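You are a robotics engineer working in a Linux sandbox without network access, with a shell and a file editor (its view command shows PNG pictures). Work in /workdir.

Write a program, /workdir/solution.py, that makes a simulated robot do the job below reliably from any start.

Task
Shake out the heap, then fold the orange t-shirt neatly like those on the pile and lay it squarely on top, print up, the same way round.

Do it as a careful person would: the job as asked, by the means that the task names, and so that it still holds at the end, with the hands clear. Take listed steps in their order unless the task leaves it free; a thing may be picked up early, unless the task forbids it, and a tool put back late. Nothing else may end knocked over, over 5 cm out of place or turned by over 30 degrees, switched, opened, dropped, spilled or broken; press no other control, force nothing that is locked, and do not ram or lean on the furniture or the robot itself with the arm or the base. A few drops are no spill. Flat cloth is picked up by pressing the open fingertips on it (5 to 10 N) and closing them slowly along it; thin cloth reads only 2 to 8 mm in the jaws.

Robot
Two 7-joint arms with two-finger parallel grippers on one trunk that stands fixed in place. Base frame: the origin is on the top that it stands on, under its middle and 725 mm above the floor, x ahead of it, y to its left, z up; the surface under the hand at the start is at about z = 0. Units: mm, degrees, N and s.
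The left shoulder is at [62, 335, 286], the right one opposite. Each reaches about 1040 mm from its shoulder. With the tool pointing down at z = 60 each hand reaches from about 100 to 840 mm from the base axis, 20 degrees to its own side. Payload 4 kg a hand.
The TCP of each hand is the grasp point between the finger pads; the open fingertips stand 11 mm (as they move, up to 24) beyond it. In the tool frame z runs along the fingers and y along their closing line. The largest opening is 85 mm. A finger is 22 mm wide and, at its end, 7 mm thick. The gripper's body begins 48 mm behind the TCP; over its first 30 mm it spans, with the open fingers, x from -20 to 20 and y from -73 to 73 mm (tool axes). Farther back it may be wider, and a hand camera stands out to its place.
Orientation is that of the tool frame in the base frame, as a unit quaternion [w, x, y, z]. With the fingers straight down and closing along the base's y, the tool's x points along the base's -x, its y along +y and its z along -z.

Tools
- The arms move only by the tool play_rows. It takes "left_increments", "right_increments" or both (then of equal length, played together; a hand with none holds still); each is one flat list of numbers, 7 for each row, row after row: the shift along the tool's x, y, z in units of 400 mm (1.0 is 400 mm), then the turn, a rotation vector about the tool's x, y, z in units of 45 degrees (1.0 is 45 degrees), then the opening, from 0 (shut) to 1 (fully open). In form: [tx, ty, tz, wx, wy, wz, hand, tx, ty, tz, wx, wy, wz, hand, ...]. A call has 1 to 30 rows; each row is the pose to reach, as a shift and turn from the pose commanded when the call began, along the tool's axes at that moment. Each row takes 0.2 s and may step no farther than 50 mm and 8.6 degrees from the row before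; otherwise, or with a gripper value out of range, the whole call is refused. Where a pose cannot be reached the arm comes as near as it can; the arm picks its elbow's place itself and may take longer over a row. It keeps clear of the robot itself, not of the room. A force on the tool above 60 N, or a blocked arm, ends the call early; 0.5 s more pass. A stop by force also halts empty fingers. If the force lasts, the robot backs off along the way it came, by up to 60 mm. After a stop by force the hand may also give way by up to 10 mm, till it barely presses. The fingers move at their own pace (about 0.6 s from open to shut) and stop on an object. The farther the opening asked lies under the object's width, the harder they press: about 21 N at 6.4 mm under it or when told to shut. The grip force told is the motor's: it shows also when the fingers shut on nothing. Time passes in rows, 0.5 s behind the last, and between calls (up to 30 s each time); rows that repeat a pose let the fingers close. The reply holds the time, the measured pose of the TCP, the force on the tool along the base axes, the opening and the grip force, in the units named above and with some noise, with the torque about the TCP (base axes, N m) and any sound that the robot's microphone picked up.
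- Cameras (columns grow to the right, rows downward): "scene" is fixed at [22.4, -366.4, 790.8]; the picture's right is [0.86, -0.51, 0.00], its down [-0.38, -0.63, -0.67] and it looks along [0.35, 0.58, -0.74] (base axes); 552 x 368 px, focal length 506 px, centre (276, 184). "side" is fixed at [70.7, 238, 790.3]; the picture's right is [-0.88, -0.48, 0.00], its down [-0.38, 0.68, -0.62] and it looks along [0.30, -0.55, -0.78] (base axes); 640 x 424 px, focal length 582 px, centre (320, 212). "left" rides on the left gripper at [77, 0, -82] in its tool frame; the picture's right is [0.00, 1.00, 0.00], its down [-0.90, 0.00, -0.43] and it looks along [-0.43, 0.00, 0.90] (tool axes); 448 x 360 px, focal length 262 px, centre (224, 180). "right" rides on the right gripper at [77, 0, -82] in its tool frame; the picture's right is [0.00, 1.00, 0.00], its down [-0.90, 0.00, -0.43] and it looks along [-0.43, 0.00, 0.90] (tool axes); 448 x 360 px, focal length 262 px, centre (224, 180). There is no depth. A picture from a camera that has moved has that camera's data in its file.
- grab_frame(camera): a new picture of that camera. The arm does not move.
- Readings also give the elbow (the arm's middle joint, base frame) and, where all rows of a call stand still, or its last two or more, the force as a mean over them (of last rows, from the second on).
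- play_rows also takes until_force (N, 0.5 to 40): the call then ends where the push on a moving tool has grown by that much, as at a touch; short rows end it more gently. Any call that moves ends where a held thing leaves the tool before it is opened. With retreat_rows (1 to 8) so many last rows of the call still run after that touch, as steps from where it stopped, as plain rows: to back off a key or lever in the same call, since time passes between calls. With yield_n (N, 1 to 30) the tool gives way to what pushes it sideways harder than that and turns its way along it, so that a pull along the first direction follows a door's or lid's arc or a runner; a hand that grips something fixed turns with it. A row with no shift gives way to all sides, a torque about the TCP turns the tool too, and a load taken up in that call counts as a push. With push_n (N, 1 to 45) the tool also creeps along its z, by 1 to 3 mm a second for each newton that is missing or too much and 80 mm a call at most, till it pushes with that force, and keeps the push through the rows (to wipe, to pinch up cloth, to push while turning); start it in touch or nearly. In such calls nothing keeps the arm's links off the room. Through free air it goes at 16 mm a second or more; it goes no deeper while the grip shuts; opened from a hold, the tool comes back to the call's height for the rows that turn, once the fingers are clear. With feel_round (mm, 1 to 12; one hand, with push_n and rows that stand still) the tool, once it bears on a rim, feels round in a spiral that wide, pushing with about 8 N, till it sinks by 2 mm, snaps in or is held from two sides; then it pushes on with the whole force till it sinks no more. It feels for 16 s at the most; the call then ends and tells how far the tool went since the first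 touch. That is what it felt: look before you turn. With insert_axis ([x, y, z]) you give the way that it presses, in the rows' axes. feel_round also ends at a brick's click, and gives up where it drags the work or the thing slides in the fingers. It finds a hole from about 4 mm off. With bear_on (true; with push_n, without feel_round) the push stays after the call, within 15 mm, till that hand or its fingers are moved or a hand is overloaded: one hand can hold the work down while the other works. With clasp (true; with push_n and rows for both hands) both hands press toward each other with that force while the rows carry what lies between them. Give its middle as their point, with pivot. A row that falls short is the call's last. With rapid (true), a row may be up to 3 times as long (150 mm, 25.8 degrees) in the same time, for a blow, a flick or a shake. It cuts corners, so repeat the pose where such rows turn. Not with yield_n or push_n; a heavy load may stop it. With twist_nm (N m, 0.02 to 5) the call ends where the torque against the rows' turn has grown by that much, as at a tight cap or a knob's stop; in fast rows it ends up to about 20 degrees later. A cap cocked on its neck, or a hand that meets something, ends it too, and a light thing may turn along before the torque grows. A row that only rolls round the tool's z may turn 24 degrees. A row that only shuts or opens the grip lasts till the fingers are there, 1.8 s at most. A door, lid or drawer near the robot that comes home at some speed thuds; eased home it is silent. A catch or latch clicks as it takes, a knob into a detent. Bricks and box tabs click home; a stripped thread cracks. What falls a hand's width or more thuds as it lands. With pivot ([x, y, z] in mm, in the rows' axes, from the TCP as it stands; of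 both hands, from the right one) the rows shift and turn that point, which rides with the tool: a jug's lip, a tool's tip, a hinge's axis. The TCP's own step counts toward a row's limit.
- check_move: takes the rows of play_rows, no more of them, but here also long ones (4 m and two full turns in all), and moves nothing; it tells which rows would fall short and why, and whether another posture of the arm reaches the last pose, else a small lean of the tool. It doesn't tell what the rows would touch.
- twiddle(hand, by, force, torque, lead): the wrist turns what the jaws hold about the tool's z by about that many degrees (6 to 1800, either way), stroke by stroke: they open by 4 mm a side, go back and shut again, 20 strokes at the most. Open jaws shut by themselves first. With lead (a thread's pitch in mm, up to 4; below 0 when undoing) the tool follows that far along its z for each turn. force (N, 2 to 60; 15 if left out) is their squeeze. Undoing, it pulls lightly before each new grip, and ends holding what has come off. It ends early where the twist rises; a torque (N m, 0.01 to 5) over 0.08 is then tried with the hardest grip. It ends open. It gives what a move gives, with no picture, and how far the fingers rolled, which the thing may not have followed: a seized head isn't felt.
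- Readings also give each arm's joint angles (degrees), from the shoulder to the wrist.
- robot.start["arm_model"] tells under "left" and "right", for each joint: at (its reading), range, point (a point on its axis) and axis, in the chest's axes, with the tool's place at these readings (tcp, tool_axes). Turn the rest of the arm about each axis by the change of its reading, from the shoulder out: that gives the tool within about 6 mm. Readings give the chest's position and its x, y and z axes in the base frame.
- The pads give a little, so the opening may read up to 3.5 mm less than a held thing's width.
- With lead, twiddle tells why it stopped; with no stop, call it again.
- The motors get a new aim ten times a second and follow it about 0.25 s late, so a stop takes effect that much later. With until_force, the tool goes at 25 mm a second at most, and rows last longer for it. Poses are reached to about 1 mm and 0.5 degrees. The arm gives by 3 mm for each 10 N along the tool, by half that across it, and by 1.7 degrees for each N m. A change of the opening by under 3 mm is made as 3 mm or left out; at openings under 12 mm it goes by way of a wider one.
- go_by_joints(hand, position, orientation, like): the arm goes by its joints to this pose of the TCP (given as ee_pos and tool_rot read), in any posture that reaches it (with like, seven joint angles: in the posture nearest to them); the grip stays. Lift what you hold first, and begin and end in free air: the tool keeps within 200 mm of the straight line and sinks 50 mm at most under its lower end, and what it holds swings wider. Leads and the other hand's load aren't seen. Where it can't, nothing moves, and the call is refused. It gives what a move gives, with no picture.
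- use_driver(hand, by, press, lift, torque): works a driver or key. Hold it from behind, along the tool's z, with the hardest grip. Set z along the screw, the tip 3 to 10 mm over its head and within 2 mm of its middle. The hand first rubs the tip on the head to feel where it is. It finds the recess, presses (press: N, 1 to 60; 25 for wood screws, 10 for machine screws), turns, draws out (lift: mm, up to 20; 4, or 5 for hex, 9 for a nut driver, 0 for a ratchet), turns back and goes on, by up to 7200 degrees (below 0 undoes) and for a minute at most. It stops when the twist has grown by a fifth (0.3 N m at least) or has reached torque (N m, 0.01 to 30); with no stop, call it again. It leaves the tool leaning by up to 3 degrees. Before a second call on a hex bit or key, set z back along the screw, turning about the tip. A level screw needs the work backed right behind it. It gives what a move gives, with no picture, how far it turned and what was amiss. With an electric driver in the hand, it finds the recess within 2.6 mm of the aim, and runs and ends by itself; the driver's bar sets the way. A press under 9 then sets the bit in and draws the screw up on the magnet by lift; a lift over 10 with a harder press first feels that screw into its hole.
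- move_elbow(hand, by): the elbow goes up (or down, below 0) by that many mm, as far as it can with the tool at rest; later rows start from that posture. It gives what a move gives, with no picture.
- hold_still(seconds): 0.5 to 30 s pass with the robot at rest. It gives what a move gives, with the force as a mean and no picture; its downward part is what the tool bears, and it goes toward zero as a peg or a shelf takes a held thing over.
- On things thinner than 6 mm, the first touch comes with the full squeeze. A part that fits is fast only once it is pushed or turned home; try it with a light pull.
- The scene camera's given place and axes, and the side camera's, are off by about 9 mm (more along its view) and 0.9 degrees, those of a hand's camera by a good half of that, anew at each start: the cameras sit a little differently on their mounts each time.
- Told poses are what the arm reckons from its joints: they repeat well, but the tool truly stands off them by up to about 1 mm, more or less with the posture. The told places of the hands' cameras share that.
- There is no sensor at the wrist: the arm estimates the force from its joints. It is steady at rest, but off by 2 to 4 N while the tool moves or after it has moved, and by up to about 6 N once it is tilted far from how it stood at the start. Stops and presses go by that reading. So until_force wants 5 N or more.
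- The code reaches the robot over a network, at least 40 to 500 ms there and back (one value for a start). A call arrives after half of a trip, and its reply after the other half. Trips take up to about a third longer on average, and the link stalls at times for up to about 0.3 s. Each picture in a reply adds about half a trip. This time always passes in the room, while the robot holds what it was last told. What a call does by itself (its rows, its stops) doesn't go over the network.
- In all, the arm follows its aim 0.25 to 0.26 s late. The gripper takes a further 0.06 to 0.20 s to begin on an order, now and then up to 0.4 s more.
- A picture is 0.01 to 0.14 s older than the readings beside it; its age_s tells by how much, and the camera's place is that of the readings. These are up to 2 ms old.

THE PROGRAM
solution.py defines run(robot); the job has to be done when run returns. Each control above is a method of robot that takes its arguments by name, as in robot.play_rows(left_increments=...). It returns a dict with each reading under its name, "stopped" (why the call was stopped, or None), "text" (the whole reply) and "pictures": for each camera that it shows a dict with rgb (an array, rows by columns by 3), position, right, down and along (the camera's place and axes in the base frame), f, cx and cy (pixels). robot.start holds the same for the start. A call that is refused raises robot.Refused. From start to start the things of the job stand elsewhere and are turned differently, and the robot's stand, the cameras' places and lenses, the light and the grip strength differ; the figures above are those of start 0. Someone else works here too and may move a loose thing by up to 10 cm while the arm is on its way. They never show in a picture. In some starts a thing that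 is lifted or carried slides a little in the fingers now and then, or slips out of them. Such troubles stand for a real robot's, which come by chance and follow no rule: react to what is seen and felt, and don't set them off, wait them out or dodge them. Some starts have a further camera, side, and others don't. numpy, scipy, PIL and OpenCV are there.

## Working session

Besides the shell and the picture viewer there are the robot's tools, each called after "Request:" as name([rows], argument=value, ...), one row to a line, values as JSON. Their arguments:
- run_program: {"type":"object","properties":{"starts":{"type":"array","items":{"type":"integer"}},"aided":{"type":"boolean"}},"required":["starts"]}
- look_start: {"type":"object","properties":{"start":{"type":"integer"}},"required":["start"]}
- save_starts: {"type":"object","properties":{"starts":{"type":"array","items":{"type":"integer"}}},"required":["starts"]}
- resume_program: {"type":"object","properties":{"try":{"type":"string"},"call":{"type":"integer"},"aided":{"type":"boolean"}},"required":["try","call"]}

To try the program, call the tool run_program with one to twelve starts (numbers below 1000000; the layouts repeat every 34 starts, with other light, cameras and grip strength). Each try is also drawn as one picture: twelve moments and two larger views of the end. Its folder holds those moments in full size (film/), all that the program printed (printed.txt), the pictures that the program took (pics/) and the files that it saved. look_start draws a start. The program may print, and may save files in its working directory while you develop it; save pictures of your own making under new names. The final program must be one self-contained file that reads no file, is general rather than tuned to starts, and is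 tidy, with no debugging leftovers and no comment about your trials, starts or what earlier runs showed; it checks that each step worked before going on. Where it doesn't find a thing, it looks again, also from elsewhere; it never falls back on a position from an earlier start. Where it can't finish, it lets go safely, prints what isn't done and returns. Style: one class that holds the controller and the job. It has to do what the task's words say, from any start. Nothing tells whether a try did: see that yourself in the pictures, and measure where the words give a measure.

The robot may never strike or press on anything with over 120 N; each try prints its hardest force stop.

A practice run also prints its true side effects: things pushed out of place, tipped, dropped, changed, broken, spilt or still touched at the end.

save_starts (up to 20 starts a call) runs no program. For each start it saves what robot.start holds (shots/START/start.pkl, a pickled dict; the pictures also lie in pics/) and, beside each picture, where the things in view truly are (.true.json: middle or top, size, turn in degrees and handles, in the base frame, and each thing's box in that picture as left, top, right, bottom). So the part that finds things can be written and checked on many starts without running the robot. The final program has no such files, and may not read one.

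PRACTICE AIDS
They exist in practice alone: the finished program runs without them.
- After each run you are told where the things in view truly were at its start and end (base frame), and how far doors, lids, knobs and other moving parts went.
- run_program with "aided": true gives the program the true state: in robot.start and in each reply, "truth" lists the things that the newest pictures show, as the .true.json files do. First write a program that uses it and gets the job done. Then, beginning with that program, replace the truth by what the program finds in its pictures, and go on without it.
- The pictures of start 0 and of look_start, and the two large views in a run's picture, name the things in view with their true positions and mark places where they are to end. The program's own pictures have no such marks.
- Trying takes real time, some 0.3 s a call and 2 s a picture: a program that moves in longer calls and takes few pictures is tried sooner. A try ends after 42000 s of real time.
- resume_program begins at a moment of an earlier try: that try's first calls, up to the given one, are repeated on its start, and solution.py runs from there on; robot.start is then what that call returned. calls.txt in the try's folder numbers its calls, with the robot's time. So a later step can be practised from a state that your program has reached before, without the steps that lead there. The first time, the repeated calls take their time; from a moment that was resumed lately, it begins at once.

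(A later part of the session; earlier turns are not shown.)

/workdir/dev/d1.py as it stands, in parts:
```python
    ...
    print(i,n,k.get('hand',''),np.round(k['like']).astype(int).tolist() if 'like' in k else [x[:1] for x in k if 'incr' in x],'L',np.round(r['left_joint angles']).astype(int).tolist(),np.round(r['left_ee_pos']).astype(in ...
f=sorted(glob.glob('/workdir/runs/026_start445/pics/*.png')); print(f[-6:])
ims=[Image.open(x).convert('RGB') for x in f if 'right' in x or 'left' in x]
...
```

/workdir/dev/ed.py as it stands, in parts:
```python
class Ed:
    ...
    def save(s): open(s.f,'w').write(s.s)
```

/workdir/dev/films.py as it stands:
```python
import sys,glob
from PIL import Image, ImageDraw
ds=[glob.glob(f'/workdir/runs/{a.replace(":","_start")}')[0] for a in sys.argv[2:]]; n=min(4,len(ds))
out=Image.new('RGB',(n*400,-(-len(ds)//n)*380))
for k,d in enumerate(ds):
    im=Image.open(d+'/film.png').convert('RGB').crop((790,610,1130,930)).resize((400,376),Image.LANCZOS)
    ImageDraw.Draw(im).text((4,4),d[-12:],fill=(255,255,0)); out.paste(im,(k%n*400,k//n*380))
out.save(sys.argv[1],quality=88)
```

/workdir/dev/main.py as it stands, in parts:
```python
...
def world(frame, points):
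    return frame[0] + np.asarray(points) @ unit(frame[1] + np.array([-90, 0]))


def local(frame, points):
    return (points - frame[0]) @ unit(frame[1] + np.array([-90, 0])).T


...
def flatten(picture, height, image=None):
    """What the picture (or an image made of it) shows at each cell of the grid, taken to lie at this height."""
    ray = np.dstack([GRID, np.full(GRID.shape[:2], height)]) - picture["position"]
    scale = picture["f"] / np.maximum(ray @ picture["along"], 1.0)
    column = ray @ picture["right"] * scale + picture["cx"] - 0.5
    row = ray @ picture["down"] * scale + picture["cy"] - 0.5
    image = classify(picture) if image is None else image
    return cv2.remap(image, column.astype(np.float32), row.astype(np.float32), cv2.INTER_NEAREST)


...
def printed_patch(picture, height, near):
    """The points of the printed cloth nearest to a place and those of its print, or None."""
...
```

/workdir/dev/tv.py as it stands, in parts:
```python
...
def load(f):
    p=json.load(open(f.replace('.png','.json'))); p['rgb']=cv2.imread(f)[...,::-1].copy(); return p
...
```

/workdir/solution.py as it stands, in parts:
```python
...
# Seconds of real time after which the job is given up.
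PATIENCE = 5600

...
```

Request:
run_program(starts=[477,479,481,483,484,488,491,494,498,502,505,508], aided=false)

```text
start 477: the program ran to its end; ended at 557 s after 153 calls; force stops 0; side effects: none; picture: runs/027_start477/film.png
truly, at the start (base frame, mm): orange t-shirt middle [447.0, -297.0, 32.0], its own corners (two of the hem, then the upper outer ends) [[368.0, -305.0, 1.0], [440.0, -294.0, 1.0], [500.0, -394.0, 1.0], [389.0, -223.0, 1.0]], the middle of its top edge [531.0, -317.0, 5.0], 21% lying open; checked duster middle [415.0, -577.0, 21.0], its own corners [[392.0, -593.0, 1.0], [442.0, -490.0, 1.0], [441.0, -536.0, 44.0], [330.0, -687.0, 1.0]], 21% lying open; folded orange t-shirt middle [151.0, -534.0, 37.0], turned -94.0 degrees; folded orange t-shirt middle [157.0, -528.0, 16.0], turned -96.0 degrees; shirt board middle [157.0, -530.0, 3.0], turned -95.0 degrees
truly, at the end (base frame, mm): orange t-shirt middle [136.0, -536.0, 59.0], its own corners (two of the hem, then the upper outer ends) [[237.0, -482.0, 53.0], [229.0, -607.0, 54.0], [192.0, -527.0, 60.0], [172.0, -582.0, 57.0]], the middle of its top edge [247.0, -538.0, 49.0], 29% lying open; folded orange t-shirt middle [151.0, -535.0, 37.0], turned -94.0 degrees; folded orange t-shirt middle [157.0, -529.0, 16.0], turned -97.0 degrees; shirt board middle [157.0, -530.0, 3.0], turned -95.0 degrees; checked duster middle [415.0, -577.0, 21.0], its own corners [[392.0, -593.0, 1.0], [442.0, -490.0, 1.0], [441.0, -536.0, 44.0], [330.0, -687.0, 1.0]], 21% lying open

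start 479: the program ran to its end; ended at 404 s after 164 calls; force stops 0; side effects: none; picture: runs/027_start479/film.png
truly, at the start (base frame, mm): orange t-shirt middle [412.0, -300.0, 32.0], its own corners (two of the hem, then the upper outer ends) [[333.0, -293.0, 1.0], [406.0, -296.0, 1.0], [447.0, -405.0, 1.0], [369.0, -216.0, 1.0]], the middle of its top edge [492.0, -335.0, 5.0], 20% lying open; checked duster middle [415.0, -577.0, 21.0], its own corners [[391.0, -593.0, 1.0], [442.0, -490.0, 1.0], [441.0, -536.0, 44.0], [329.0, -687.0, 1.0]], 21% lying open; folded orange t-shirt middle [109.0, -512.0, 37.0], turned -92.0 degrees
truly, at the end (base frame, mm): orange t-shirt middle [87.0, -515.0, 60.0], its own corners (two of the hem, then the upper outer ends) [[184.0, -462.0, 60.0], [178.0, -565.0, 56.0], [138.0, -533.0, 59.0], [110.0, -569.0, 61.0]], the middle of its top edge [198.0, -507.0, 49.0], 28% lying open; folded orange t-shirt middle [107.0, -514.0, 37.0], turned -93.0 degrees; folded orange t-shirt middle [115.0, -507.0, 16.0], turned -95.0 degrees; shirt board middle [115.0, -508.0, 3.0], turned -94.0 degrees

start 481: the program ran to its end; ended at 390 s after 146 calls; force stops 0; side effects: none; picture: runs/027_start481/film.png
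truly, at the start (base frame, mm): orange t-shirt middle [463.0, 46.0, 32.0], its own corners (two of the hem, then the upper outer ends) [[388.0, 71.0, 1.0], [458.0, 52.0, 1.0], [472.0, -64.0, 1.0], [441.0, 138.0, 1.0]], the middle of its top edge [533.0, -6.0, 5.0], 20% lying open; folded orange t-shirt middle [222.0, -163.0, 37.0], turned -92.0 degrees; folded orange t-shirt middle [228.0, -157.0, 16.0], turned -95.0 degrees; checked duster middle [465.0, -227.0, 21.0], its own corners [[442.0, -243.0, 1.0], [492.0, -140.0, 1.0], [491.0, -186.0, 44.0], [379.0, -337.0, 1.0]], 21% lying open; shirt board middle [227.0, -159.0, 3.0], turned -93.0 degrees
truly, at the end (base frame, mm): orange t-shirt middle [210.0, -172.0, 64.0], its own corners (two of the hem, then the upper outer ends) [[308.0, -120.0, 52.0], [280.0, -210.0, 70.0], [240.0, -169.0, 83.0], [262.0, -226.0, 70.0]], the middle of its top edge [323.0, -170.0, 50.0], 25% lying open; folded orange t-shirt middle [222.0, -163.0, 37.0], turned -92.0 degrees; folded orange t-shirt middle [227.0, -157.0, 16.0], turned -95.0 degrees; shirt board middle [227.0, -159.0, 3.0], turned -93.0 degrees; checked duster middle [465.0, -227.0, 21.0], its own corners [[442.0, -243.0, 1.0], [492.0, -140.0, 1.0], [491.0, -186.0, 44.0], [379.0, -337.0, 1.0]], 21% lying open

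start 483: the program ran to its end; ended at 425 s after 146 calls; force stops 0; side effects: none; picture: runs/027_start483/film.png
truly, at the start (base frame, mm): orange t-shirt middle [490.0, 60.0, 32.0], its own corners (two of the hem, then the upper outer ends) [[419.0, 24.0, 1.0], [482.0, 61.0, 1.0], [575.0, -10.0, 1.0], [409.0, 108.0, 1.0]], the middle of its top edge [576.0, 73.0, 5.0], 20% lying open; checked duster middle [465.0, -227.0, 21.0], its own corners [[442.0, -243.0, 1.0], [492.0, -140.0, 1.0], [491.0, -186.0, 44.0], [379.0, -337.0, 1.0]], 21% lying open; folded orange t-shirt middle [219.0, -165.0, 37.0], turned -87.0 degrees; folded orange t-shirt middle [224.0, -158.0, 16.0], turned -90.0 degrees; shirt board middle [224.0, -160.0, 3.0], turned -88.0 degrees
truly, at the end (base frame, mm): orange t-shirt middle [208.0, -164.0, 60.0], its own corners (two of the hem, then the upper outer ends) [[305.0, -103.0, 53.0], [290.0, -215.0, 59.0], [249.0, -129.0, 60.0], [273.0, -186.0, 61.0]], the middle of its top edge [321.0, -162.0, 49.0], 29% lying open; folded orange t-shirt middle [219.0, -163.0, 37.0], turned -87.0 degrees; folded orange t-shirt middle [224.0, -157.0, 16.0], turned -89.0 degrees; shirt board middle [224.0, -160.0, 3.0], turned -88.0 degrees; checked duster middle [465.0, -227.0, 21.0], its own corners [[442.0, -243.0, 1.0], [492.0, -140.0, 1.0], [491.0, -186.0, 44.0], [379.0, -337.0, 1.0]], 21% lying open

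start 484: the program ran to its end; ended at 460 s after 147 calls; force stops 0; side effects: none; picture: runs/027_start484/film.png
truly, at the start (base frame, mm): orange t-shirt middle [366.0, -97.0, 32.0], its own corners (two of the hem, then the upper outer ends) [[304.0, -145.0, 1.0], [359.0, -98.0, 1.0], [463.0, -150.0, 1.0], [277.0, -65.0, 1.0]], the middle of its top edge [448.0, -68.0, 5.0], 21% lying open; folded orange t-shirt middle [381.0, -508.0, 37.0], turned -33.0 degrees; folded orange t-shirt middle [379.0, -500.0, 16.0], turned -36.0 degrees; shirt board middle [380.0, -501.0, 3.0], turned -34.0 degrees; checked duster middle [560.0, -327.0, 21.0], its own corners [[555.0, -355.0, 1.0], [518.0, -246.0, 1.0], [550.0, -279.0, 44.0], [577.0, -465.0, 1.0]], 21% lying open
truly, at the end (base frame, mm): orange t-shirt middle [375.0, -522.0, 62.0], its own corners (two of the hem, then the upper outer ends) [[414.0, -421.0, 53.0], [472.0, -458.0, 52.0], [358.0, -510.0, 75.0], [369.0, -519.0, 64.0]], the middle of its top edge [423.0, -429.0, 55.0], 25% lying open; folded orange t-shirt middle [383.0, -509.0, 37.0], turned -33.0 degrees; folded orange t-shirt middle [380.0, -501.0, 16.0], turned -36.0 degrees; shirt board middle [380.0, -501.0, 3.0], turned -34.0 degrees; checked duster middle [560.0, -328.0, 21.0], its own corners [[555.0, -355.0, 1.0], [518.0, -246.0, 1.0], [554.0, -289.0, 43.0], [577.0, -465.0, 1.0]], 22% lying open

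start 488: the program ran to its end; ended at 651 s after 275 calls; force stops 0; side effects: none; picture: runs/027_start488/film.png
truly, at the start (base frame, mm): orange t-shirt middle [460.0, -55.0, 32.0], its own corners (two of the hem, then the upper outer ends) [[390.0, -94.0, 1.0], [452.0, -55.0, 1.0], [547.0, -123.0, 1.0], [377.0, -10.0, 1.0]], the middle of its top edge [545.0, -40.0, 5.0], 21% lying open; folded orange t-shirt middle [453.0, -484.0, 37.0], turned -32.0 degrees; folded orange t-shirt middle [450.0, -476.0, 16.0], turned -35.0 degrees; checked duster middle [631.0, -256.0, 21.0], its own corners [[626.0, -284.0, 1.0], [588.0, -175.0, 1.0], [620.0, -208.0, 44.0], [648.0, -394.0, 1.0]], 21% lying open; shirt board middle [451.0, -477.0, 3.0], turned -34.0 degrees
truly, at the end (base frame, mm): orange t-shirt middle [442.0, -496.0, 61.0], its own corners (two of the hem, then the upper outer ends) [[427.0, -386.0, 49.0], [554.0, -486.0, 56.0], [494.0, -429.0, 63.0], [486.0, -492.0, 58.0]], the middle of its top edge [500.0, -382.0, 49.0], 30% lying open; folded orange t-shirt middle [453.0, -485.0, 37.0], turned -33.0 degrees; folded orange t-shirt middle [451.0, -477.0, 16.0], turned -35.0 degrees; shirt board middle [452.0, -477.0, 3.0], turned -34.0 degrees; checked duster middle [631.0, -256.0, 21.0], its own corners [[626.0, -284.0, 1.0], [589.0, -176.0, 1.0], [621.0, -208.0, 44.0], [648.0, -394.0, 1.0]], 22% lying open

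start 491: the program ran to its end; ended at 375 s after 143 calls; force stops 0; side effects: none; picture: runs/027_start491/film.png
truly, at the start (base frame, mm): orange t-shirt middle [433.0, -343.0, 32.0], its own corners (two of the hem, then the upper outer ends) [[357.0, -366.0, 1.0], [425.0, -341.0, 1.0], [504.0, -427.0, 1.0], [361.0, -281.0, 1.0]], the middle of its top edge [520.0, -345.0, 5.0], 20% lying open; checked duster middle [465.0, -627.0, 21.0], its own corners [[442.0, -643.0, 1.0], [492.0, -540.0, 1.0], [492.0, -586.0, 44.0], [380.0, -737.0, 1.0]], 21% lying open; folded orange t-shirt middle [164.0, -629.0, 37.0], turned -71.0 degrees; folded orange t-shirt middle [167.0, -621.0, 16.0], turned -73.0 degrees
truly, at the end (base frame, mm): orange t-shirt middle [154.0, -634.0, 61.0], its own corners (two of the hem, then the upper outer ends) [[225.0, -543.0, 54.0], [253.0, -640.0, 57.0], [198.0, -596.0, 66.0], [192.0, -677.0, 60.0]], the middle of its top edge [257.0, -595.0, 49.0], 27% lying open; folded orange t-shirt middle [164.0, -629.0, 37.0], turned -71.0 degrees; folded orange t-shirt middle [167.0, -621.0, 16.0], turned -73.0 degrees; shirt board middle [167.0, -623.0, 3.0], turned -72.0 degrees

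start 494: the program ran to its end; ended at 327 s after 134 calls; force stops 0; side effects: none; picture: runs/027_start494/film.png
truly, at the start (base frame, mm): orange t-shirt middle [404.0, -52.0, 32.0], its own corners (two of the hem, then the upper outer ends) [[354.0, -114.0, 1.0], [397.0, -55.0, 1.0], [510.0, -82.0, 1.0], [310.0, -41.0, 1.0]], the middle of its top edge [477.0, -6.0, 5.0], 21% lying open; folded orange t-shirt middle [372.0, -420.0, 37.0], turned -54.0 degrees; folded orange t-shirt middle [373.0, -412.0, 16.0], turned -57.0 degrees; checked duster middle [631.0, -256.0, 21.0], its own corners [[626.0, -284.0, 1.0], [588.0, -175.0, 1.0], [620.0, -208.0, 44.0], [648.0, -394.0, 1.0]], 21% lying open; shirt board middle [373.0, -413.0, 3.0], turned -55.0 degrees
truly, at the end (base frame, mm): orange t-shirt middle [362.0, -426.0, 62.0], its own corners (two of the hem, then the upper outer ends) [[417.0, -335.0, 52.0], [463.0, -395.0, 53.0], [348.0, -384.0, 71.0], [432.0, -441.0, 59.0]], the middle of its top edge [447.0, -363.0, 49.0], 25% lying open; folded orange t-shirt middle [371.0, -420.0, 37.0], turned -54.0 degrees; folded orange t-shirt middle [372.0, -412.0, 16.0], turned -57.0 degrees; shirt board middle [373.0, -413.0, 3.0], turned -55.0 degrees

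start 498: the program ran to its end; ended at 342 s after 137 calls; force stops 0; side effects: none; picture: runs/027_start498/film.png
truly, at the start (base frame, mm): orange t-shirt middle [375.0, -278.0, 32.0], its own corners (two of the hem, then the upper outer ends) [[298.0, -259.0, 1.0], [369.0, -272.0, 1.0], [392.0, -387.0, 1.0], [345.0, -188.0, 1.0]], the middle of its top edge [448.0, -325.0, 5.0], 20% lying open; checked duster middle [415.0, -577.0, 21.0], its own corners [[391.0, -593.0, 1.0], [442.0, -490.0, 1.0], [441.0, -536.0, 44.0], [329.0, -687.0, 1.0]], 21% lying open; folded orange t-shirt middle [164.0, -572.0, 37.0], turned -92.0 degrees; folded orange t-shirt middle [170.0, -566.0, 16.0], turned -94.0 degrees; shirt board middle [169.0, -567.0, 3.0], turned -93.0 degrees
truly, at the end (base frame, mm): orange t-shirt middle [152.0, -572.0, 62.0], its own corners (two of the hem, then the upper outer ends) [[231.0, -530.0, 52.0], [250.0, -628.0, 53.0], [226.0, -548.0, 56.0], [155.0, -537.0, 67.0]], the middle of its top edge [260.0, -559.0, 49.0], 28% lying open; folded orange t-shirt middle [163.0, -572.0, 37.0], turned -92.0 degrees; folded orange t-shirt middle [169.0, -566.0, 16.0], turned -94.0 degrees; shirt board middle [169.0, -567.0, 3.0], turned -93.0 degrees; checked duster middle [413.0, -578.0, 21.0], its own corners [[391.0, -593.0, 1.0], [442.0, -490.0, 1.0], [437.0, -548.0, 43.0], [329.0, -687.0, 1.0]], 22% lying open

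start 502: the program ran to its end; ended at 375 s after 143 calls; force stops 0; side effects: none; picture: runs/027_start502/film.png
truly, at the start (base frame, mm): orange t-shirt middle [462.0, -28.0, 32.0], its own corners (two of the hem, then the upper outer ends) [[428.0, -99.0, 1.0], [456.0, -32.0, 1.0], [572.0, -32.0, 1.0], [368.0, -38.0, 1.0]], the middle of its top edge [523.0, 35.0, 5.0], 21% lying open; folded orange t-shirt middle [359.0, -436.0, 37.0], turned -32.0 degrees; checked duster middle [631.0, -256.0, 21.0], its own corners [[626.0, -284.0, 1.0], [588.0, -175.0, 1.0], [620.0, -208.0, 44.0], [648.0, -394.0, 1.0]], 21% lying open; folded orange t-shirt middle [357.0, -428.0, 16.0], turned -35.0 degrees; shirt board middle [358.0, -429.0, 3.0], turned -33.0 degrees
truly, at the end (base frame, mm): orange t-shirt middle [354.0, -450.0, 60.0], its own corners (two of the hem, then the upper outer ends) [[377.0, -350.0, 53.0], [444.0, -393.0, 52.0], [343.0, -390.0, 67.0], [423.0, -446.0, 58.0]], the middle of its top edge [415.0, -356.0, 49.0], 27% lying open; folded orange t-shirt middle [361.0, -437.0, 37.0], turned -32.0 degrees; folded orange t-shirt middle [358.0, -429.0, 16.0], turned -35.0 degrees; shirt board middle [359.0, -429.0, 3.0], turned -33.0 degrees

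start 505: the program ran to its end; ended at 359 s after 135 calls; force stops 0; side effects: none; picture: runs/027_start505/film.png
truly, at the start (base frame, mm): orange t-shirt middle [373.0, 57.0, 32.0], its own corners (two of the hem, then the upper outer ends) [[310.0, 8.0, 1.0], [365.0, 56.0, 1.0], [469.0, 4.0, 1.0], [284.0, 89.0, 1.0]], the middle of its top edge [454.0, 86.0, 5.0], 21% lying open; checked duster middle [560.0, -186.0, 21.0], its own corners [[555.0, -213.0, 1.0], [518.0, -105.0, 1.0], [550.0, -138.0, 44.0], [577.0, -323.0, 1.0]], 21% lying open; folded orange t-shirt middle [373.0, -421.0, 37.0], turned -43.0 degrees; folded orange t-shirt middle [372.0, -412.0, 16.0], turned -45.0 degrees; shirt board middle [373.0, -414.0, 3.0], turned -44.0 degrees
truly, at the end (base frame, mm): orange t-shirt middle [364.0, -425.0, 60.0], its own corners (two of the hem, then the upper outer ends) [[390.0, -310.0, 52.0], [453.0, -375.0, 60.0], [361.0, -361.0, 62.0], [434.0, -434.0, 58.0]], the middle of its top edge [442.0, -345.0, 52.0], 28% lying open; folded orange t-shirt middle [373.0, -421.0, 37.0], turned -43.0 degrees; folded orange t-shirt middle [372.0, -412.0, 16.0], turned -45.0 degrees; shirt board middle [373.0, -414.0, 3.0], turned -44.0 degrees

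start 508: the program ran to its end; ended at 673 s after 168 calls; force stops 0; side effects: none; picture: runs/027_start508/film.png
truly, at the start (base frame, mm): orange t-shirt middle [263.0, 31.0, 32.0], its own corners (two of the hem, then the upper outer ends) [[229.0, -40.0, 1.0], [257.0, 27.0, 1.0], [374.0, 27.0, 1.0], [170.0, 20.0, 1.0]], the middle of its top edge [324.0, 94.0, 5.0], 21% lying open; checked duster middle [489.0, -186.0, 21.0], its own corners [[484.0, -213.0, 1.0], [447.0, -105.0, 1.0], [479.0, -138.0, 44.0], [506.0, -323.0, 1.0]], 21% lying open; folded orange t-shirt middle [349.0, -381.0, 37.0], turned -41.0 degrees; folded orange t-shirt middle [348.0, -373.0, 16.0], turned -43.0 degrees; shirt board middle [349.0, -374.0, 3.0], turned -42.0 degrees
truly, at the end (base frame, mm): orange t-shirt middle [349.0, -389.0, 59.0], its own corners (two of the hem, then the upper outer ends) [[376.0, -287.0, 55.0], [479.0, -373.0, 56.0], [397.0, -355.0, 60.0], [320.0, -359.0, 57.0]], the middle of its top edge [412.0, -300.0, 49.0], 28% lying open; folded orange t-shirt middle [350.0, -382.0, 37.0], turned -41.0 degrees; folded orange t-shirt middle [349.0, -374.0, 16.0], turned -44.0 degrees; shirt board middle [349.0, -374.0, 3.0], turned -42.0 degrees; checked duster middle [488.0, -188.0, 20.0], its own corners [[484.0, -213.0, 1.0], [447.0, -105.0, 1.0], [477.0, -153.0, 41.0], [507.0, -325.0, 1.0]], 22% lying open
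```

```bash
cd /workdir/dev; python films.py /tmp/f27.jpg 027:477 027:479 027:481 027:483 027:484 027:488 027:491 027:494 027:498 027:502 027:505 027:508
cat > m27.py <<'EOF'
import glob,json,re
from main import *
from PIL import Image
T={477:((151,-535),-94,(247,-538),(237,-482),(229,-607)),479:((107,-514),-93,(198,-507),(184,-462),(178,-565)),481:((222,-163),-92,(323,-170),(308,-120),(280,-210)),483:((219,-163),-87,(321,-162),(305,-103),(290,-215)),
484:((383,-509),-33,(423,-429),(414,-421),(472,-458)),488:((453,-485),-33,(500,-382),(427,-386),(554,-486)),491:((164,-629),-71,(257,-595),(225,-543),(253,-640)),494:((371,-420),-54,(447,-363),(417,-335),(463,-395)),
498:((163,-572),-92,(260,-559),(231,-530),(250,-628)),502:((361,-437),-32,(415,-356),(377,-350),(444,-393)),505:((373,-421),-43,(442,-345),(390,-310),(453,-375)),508:((350,-382),-41,(412,-300),(376,-287),(479,-373))}
tiles=[]
for s,(c,yaw,*pts) in T.items():
    d=f'/workdir/runs/027_start{s}'; fr=(np.array(c,float),yaw+90)
    f=sorted([x for x in glob.glob(d+'/pics/*.png') if re.search('left|right',x)],key=lambda x:int(x.split('/')[-1].split('_')[0]))[-1]
    p={k:(np.array(v) if isinstance(v,list) else v) for k,v in json.load(open(f[:-3]+'json')).items()}; p['rgb']=np.array(Image.open(f).convert('RGB'))
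    u,v=np.meshgrid(np.arange(-150,150,.75),np.arange(160,-160,-.75)); P=np.dstack([world(fr,np.dstack([u,v])),np.full(u.shape,62.)])-p['position']; z=P@p['along']
    im=cv2.remap(p['rgb'],(P@p['right']/z*p['f']+p['cx']-.5).astype('f4'),(P@p['down']/z*p['f']+p['cy']-.5).astype('f4'),cv2.INTER_CUBIC)
    px=lambda x,y:(int((x+150)/.75),int((160-y)/.75))
    cv2.rectangle(im,px(-94.5,114.5),px(94.5,-114.5),(0,255,255),1); cv2.rectangle(im,px(-119.5,139.5),px(119.5,-139.5),(255,255,255),1); cv2.putText(im,str(s),(5,14),0,.5,(255,255,0),1); tiles.append(im)
    o=printed_patch(p,62,fr[0]); L=o and local(fr,o[0])
    print(s,'neck, hem corners',local(fr,np.array(pts,float)).round().astype(int).tolist(),'outline',o and (L.min(0).round().tolist(),L.max(0).round().tolist(),np.ptp(L,axis=0).round().tolist()),[l.strip()[:130] for l in open(d+'/calls.txt') if re.search('leant|thud|left the tool',l)])
Image.fromarray(np.vstack([np.hstack(tiles[k:k+4]) for k in (0,4,8)])).save('/tmp/g27.jpg',quality=88)
EOF
python m27.py; for d in ../runs/027_*; do echo -n "$(stat -c %y $d/film.png | cut -c12-16) "; cat $d/printed.txt | head -3; done; echo; tail -3 ../runs/027_start488/calls.txt | cut -c1-250
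```

```text
477 neck, hem corners [[-4, 96], [-59, 82], [66, 83]] outline ([-98.0, -123.0], [115.0, 105.0], [212.0, 228.0]) []
479 neck, hem corners [[-12, 91], [-56, 74], [47, 74]] outline ([-103.0, -121.0], [103.0, 107.0], [206.0, 228.0]) []
481 neck, hem corners [[3, 101], [-46, 84], [45, 60]] outline ([-85.0, -112.0], [94.0, 112.0], [179.0, 224.0]) []
483 neck, hem corners [[4, 102], [-55, 89], [56, 68]] outline ([-111.0, -119.0], [100.0, 111.0], [211.0, 230.0]) []
484 neck, hem corners [[-10, 89], [-22, 91], [47, 91]] outline ([-84.0, -113.0], [95.0, 102.0], [179.0, 215.0]) []
488 neck, hem corners [[-17, 112], [-76, 69], [85, 54]] outline ([-102.0, -117.0], [102.0, 123.0], [204.0, 241.0]) []
491 neck, hem corners [[-2, 99], [-61, 86], [39, 81]] outline ([-87.0, -112.0], [102.0, 110.0], [189.0, 222.0]) []
494 neck, hem corners [[-1, 95], [-42, 87], [34, 89]] outline ([-93.0, -110.0], [88.0, 103.0], [181.0, 213.0]) []
498 neck, hem corners [[-16, 96], [-44, 66], [53, 89]] outline ([-109.0, -125.0], [100.0, 118.0], [209.0, 244.0]) []
502 neck, hem corners [[3, 97], [-33, 82], [47, 81]] outline ([-94.0, -116.0], [99.0, 108.0], [194.0, 224.0]) []
505 neck, hem corners [[-1, 103], [-63, 93], [27, 88]] outline ([-99.0, -112.0], [95.0, 111.0], [194.0, 223.0]) []
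508 neck, hem corners [[-7, 103], [-43, 89], [91, 91]] outline ([-96.0, -109.0], [108.0, 107.0], [204.0, 217.0]) []
00:00 00:00 00:00 00:00 00:00 00:00 00:00 00:00 00:00 00:00 00:00 00:00 
273 645.9 s play_rows
274 650.2 s play_rows
275 650.4 s grab_frame
```

View /tmp/f27.jpg

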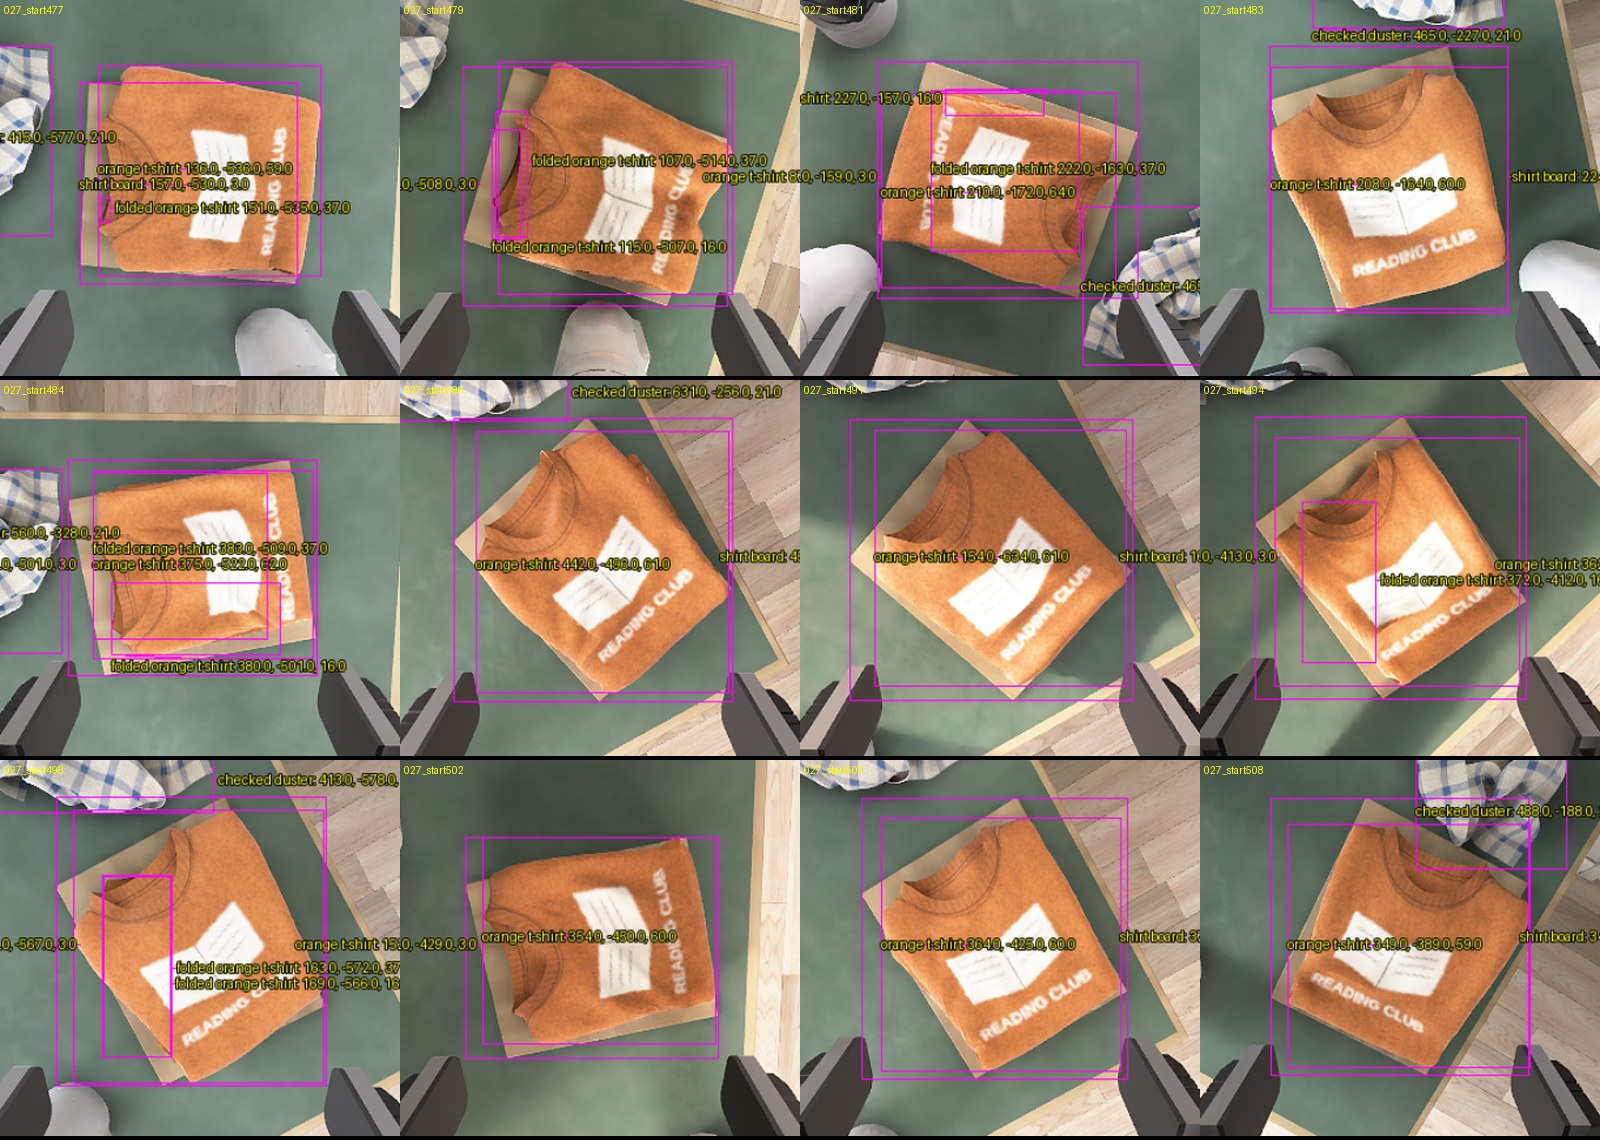

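View /tmp/g27.jpg

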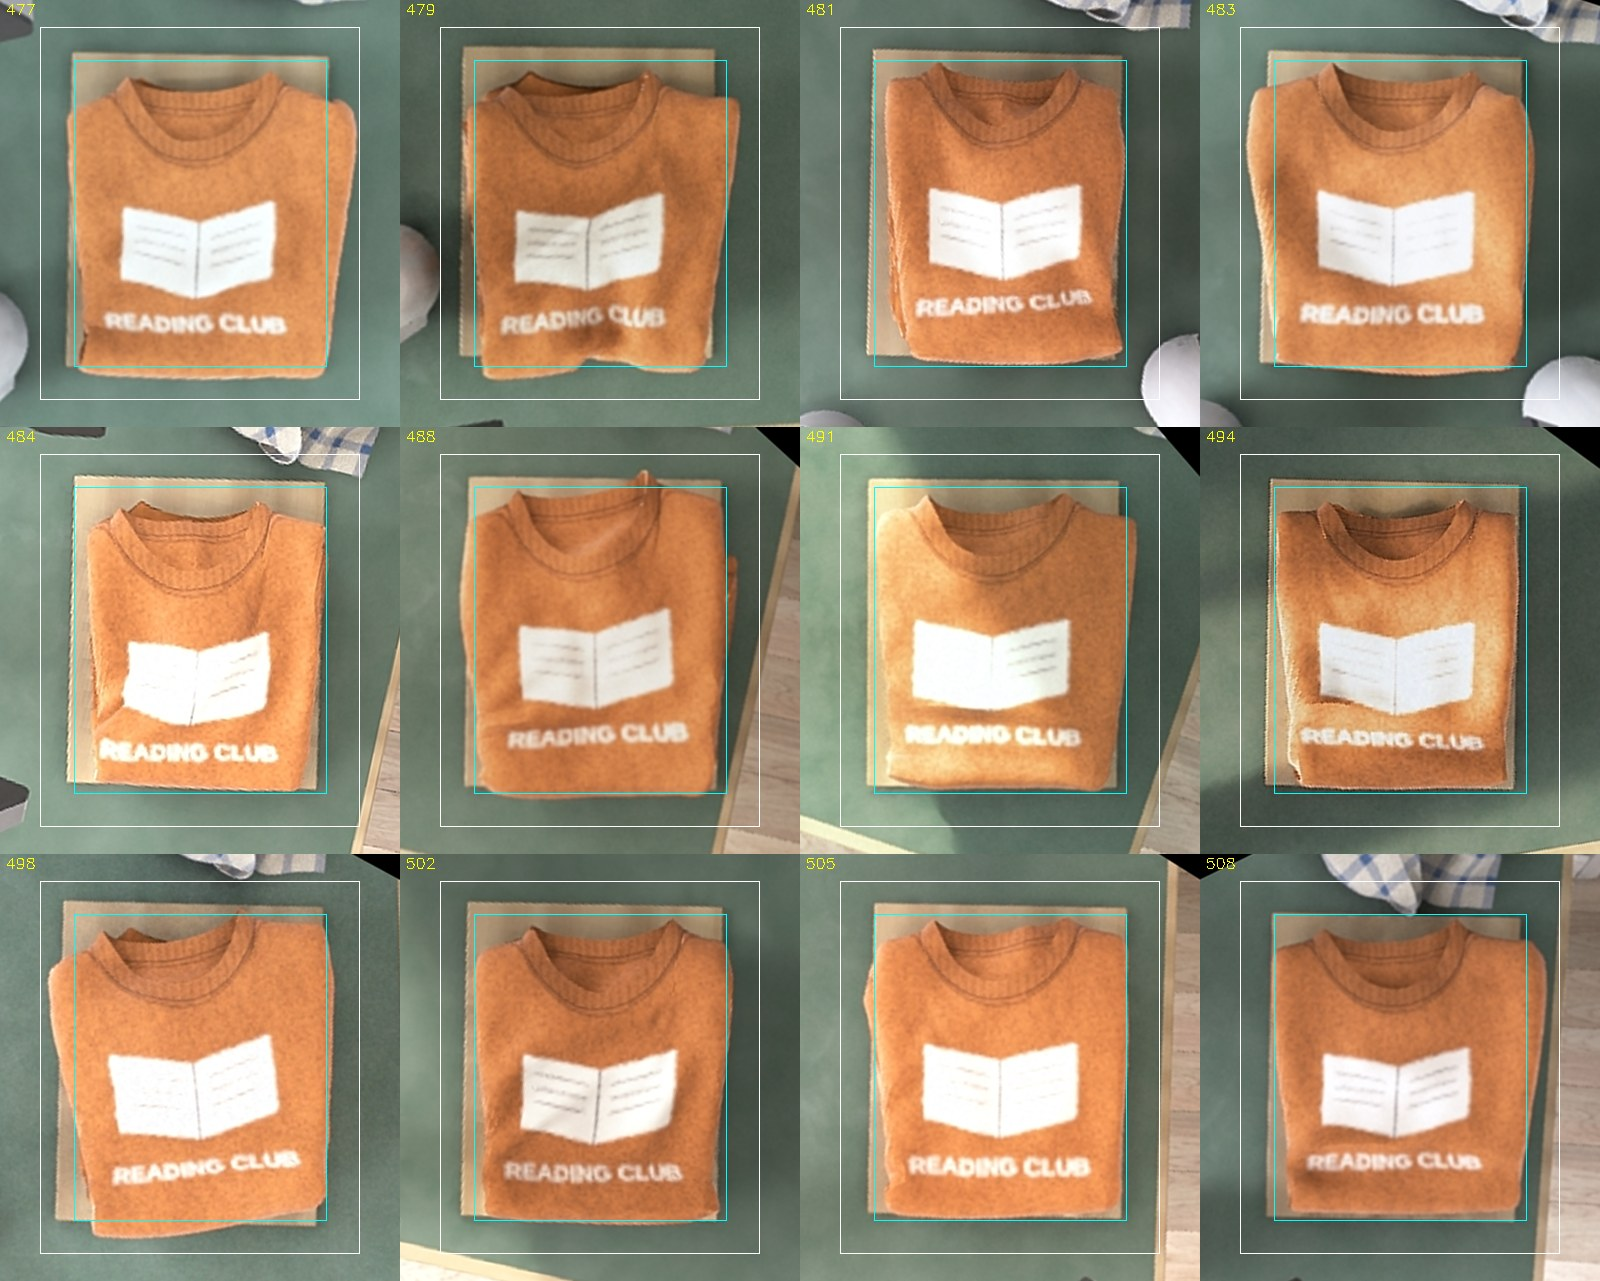

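View /workdir/runs/027_start488/film.png

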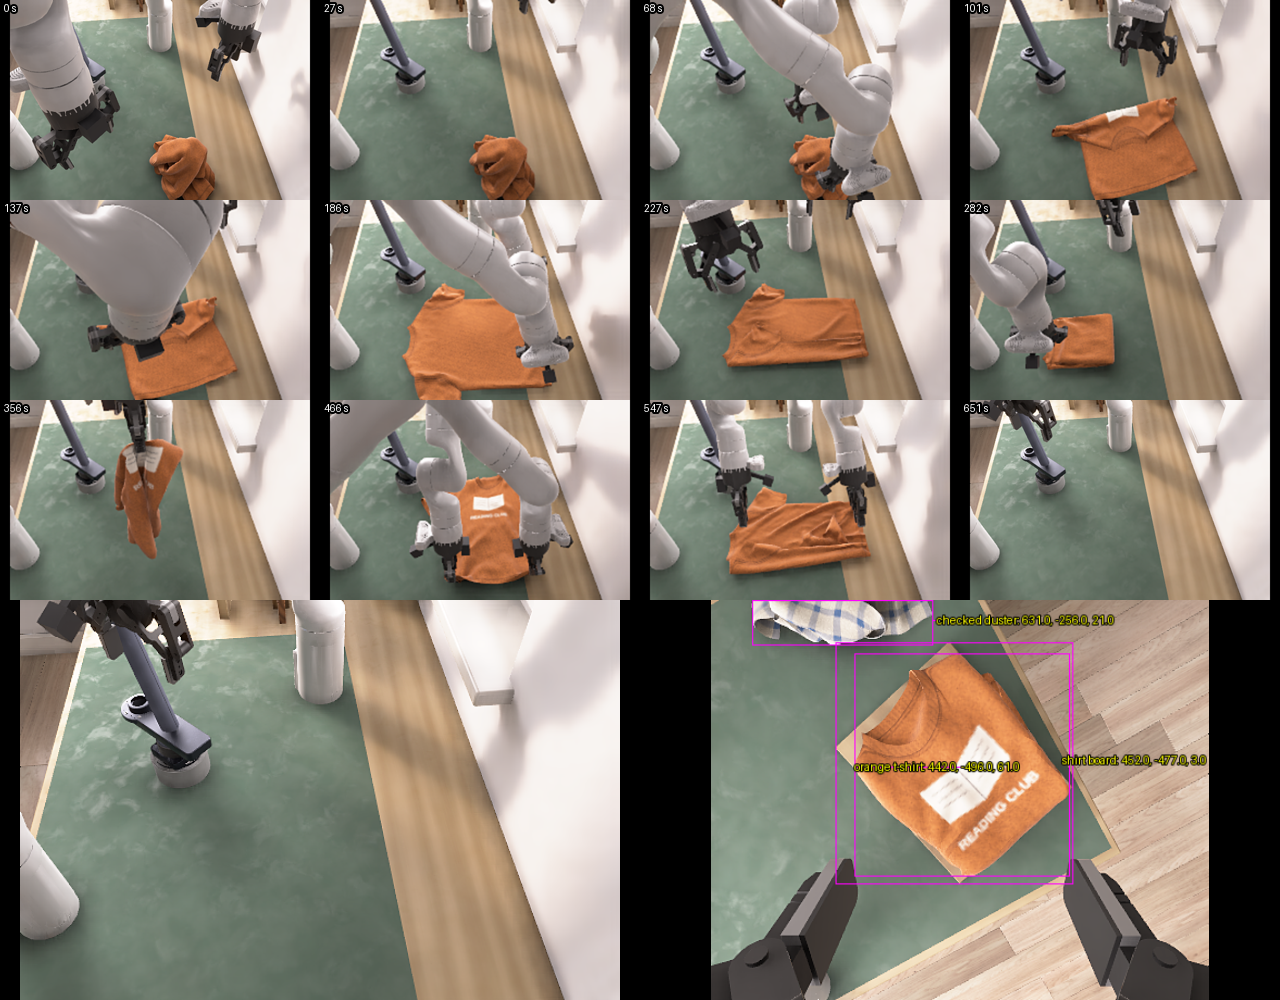

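```bash
cd /workdir; sed -i 's/^PATIENCE = 5600/PATIENCE = 36000/' solution.py; diff solution.py runs/027_start488/solution.py; cp solution.py dev/final_b.py; python -c "import ast,solution; ast.parse(open('solution.py').read()); print('ok')"; cd dev; OMP_NUM_THREADS=1 timeout 150 python mock2.py 4; echo mock rc $?; cd ..; grep -n "#" solution.py | cut -c1-170; wc -c runs/027_*/printed.txt | tail -1
```

```text
71c71
< PATIENCE = 36000
---
> PATIENCE = 5600
ok
mock rc 0
23:# Balls (x, y, z, radius) that cover the hand, in the tool frame; RADII adds those of the arm.
40:# The outline of half a t-shirt, in widths and lengths of the folded one.
43:# How a hand may stand during a gesture: least, most and best value and the cost of a degree off it, for
44:# the half turn of the hand, its yaw, and its pitch and lean at the pinch, aloft and at the release.
60:# A way to hold the folded shirt by its fold: how far from its sides (None is one hand in the middle), how deep and
61:# how far tipped the pinch is, how far the collar is dragged as it comes down, how far short of its place the shirt
62:# is let go, the shares of the pile's width to fold the hem and the shoulders to, and what choosing it costs.
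67:# The least that the jaws read with all layers of the folded shirt between them.
70:# Seconds of real time after which the job is given up.
197:        # Where sunlight saturates the red channel, only the other two tell the cloth from wood.
259:    # In sunlight the cloth and the board under it come to look alike, but the board stays the paler.
309:    # ---- readings
340:    # ---- the model of the arms
423:        # The elbow's place is the less certain, the farther it has swung out and the straighter the wrist is.
427:    # ---- planning
560:    # ---- moving
646:    # ---- seeing
699:                # So near to the wall, an arm can't swing past it.
880:    # ---- the paths of the fingertips
955:    # ---- where to fold
1057:        # The best seeds wander downhill, each for itself; as time goes on, ever fewer of them do.
1072:                # The link to the robot is kept awake during a long search.
1076:    # ---- handling the cloth
1167:    # ---- the job
1362:        # Carried by one hand, the shirt comes down with a ridge at the collar.
0 total
```

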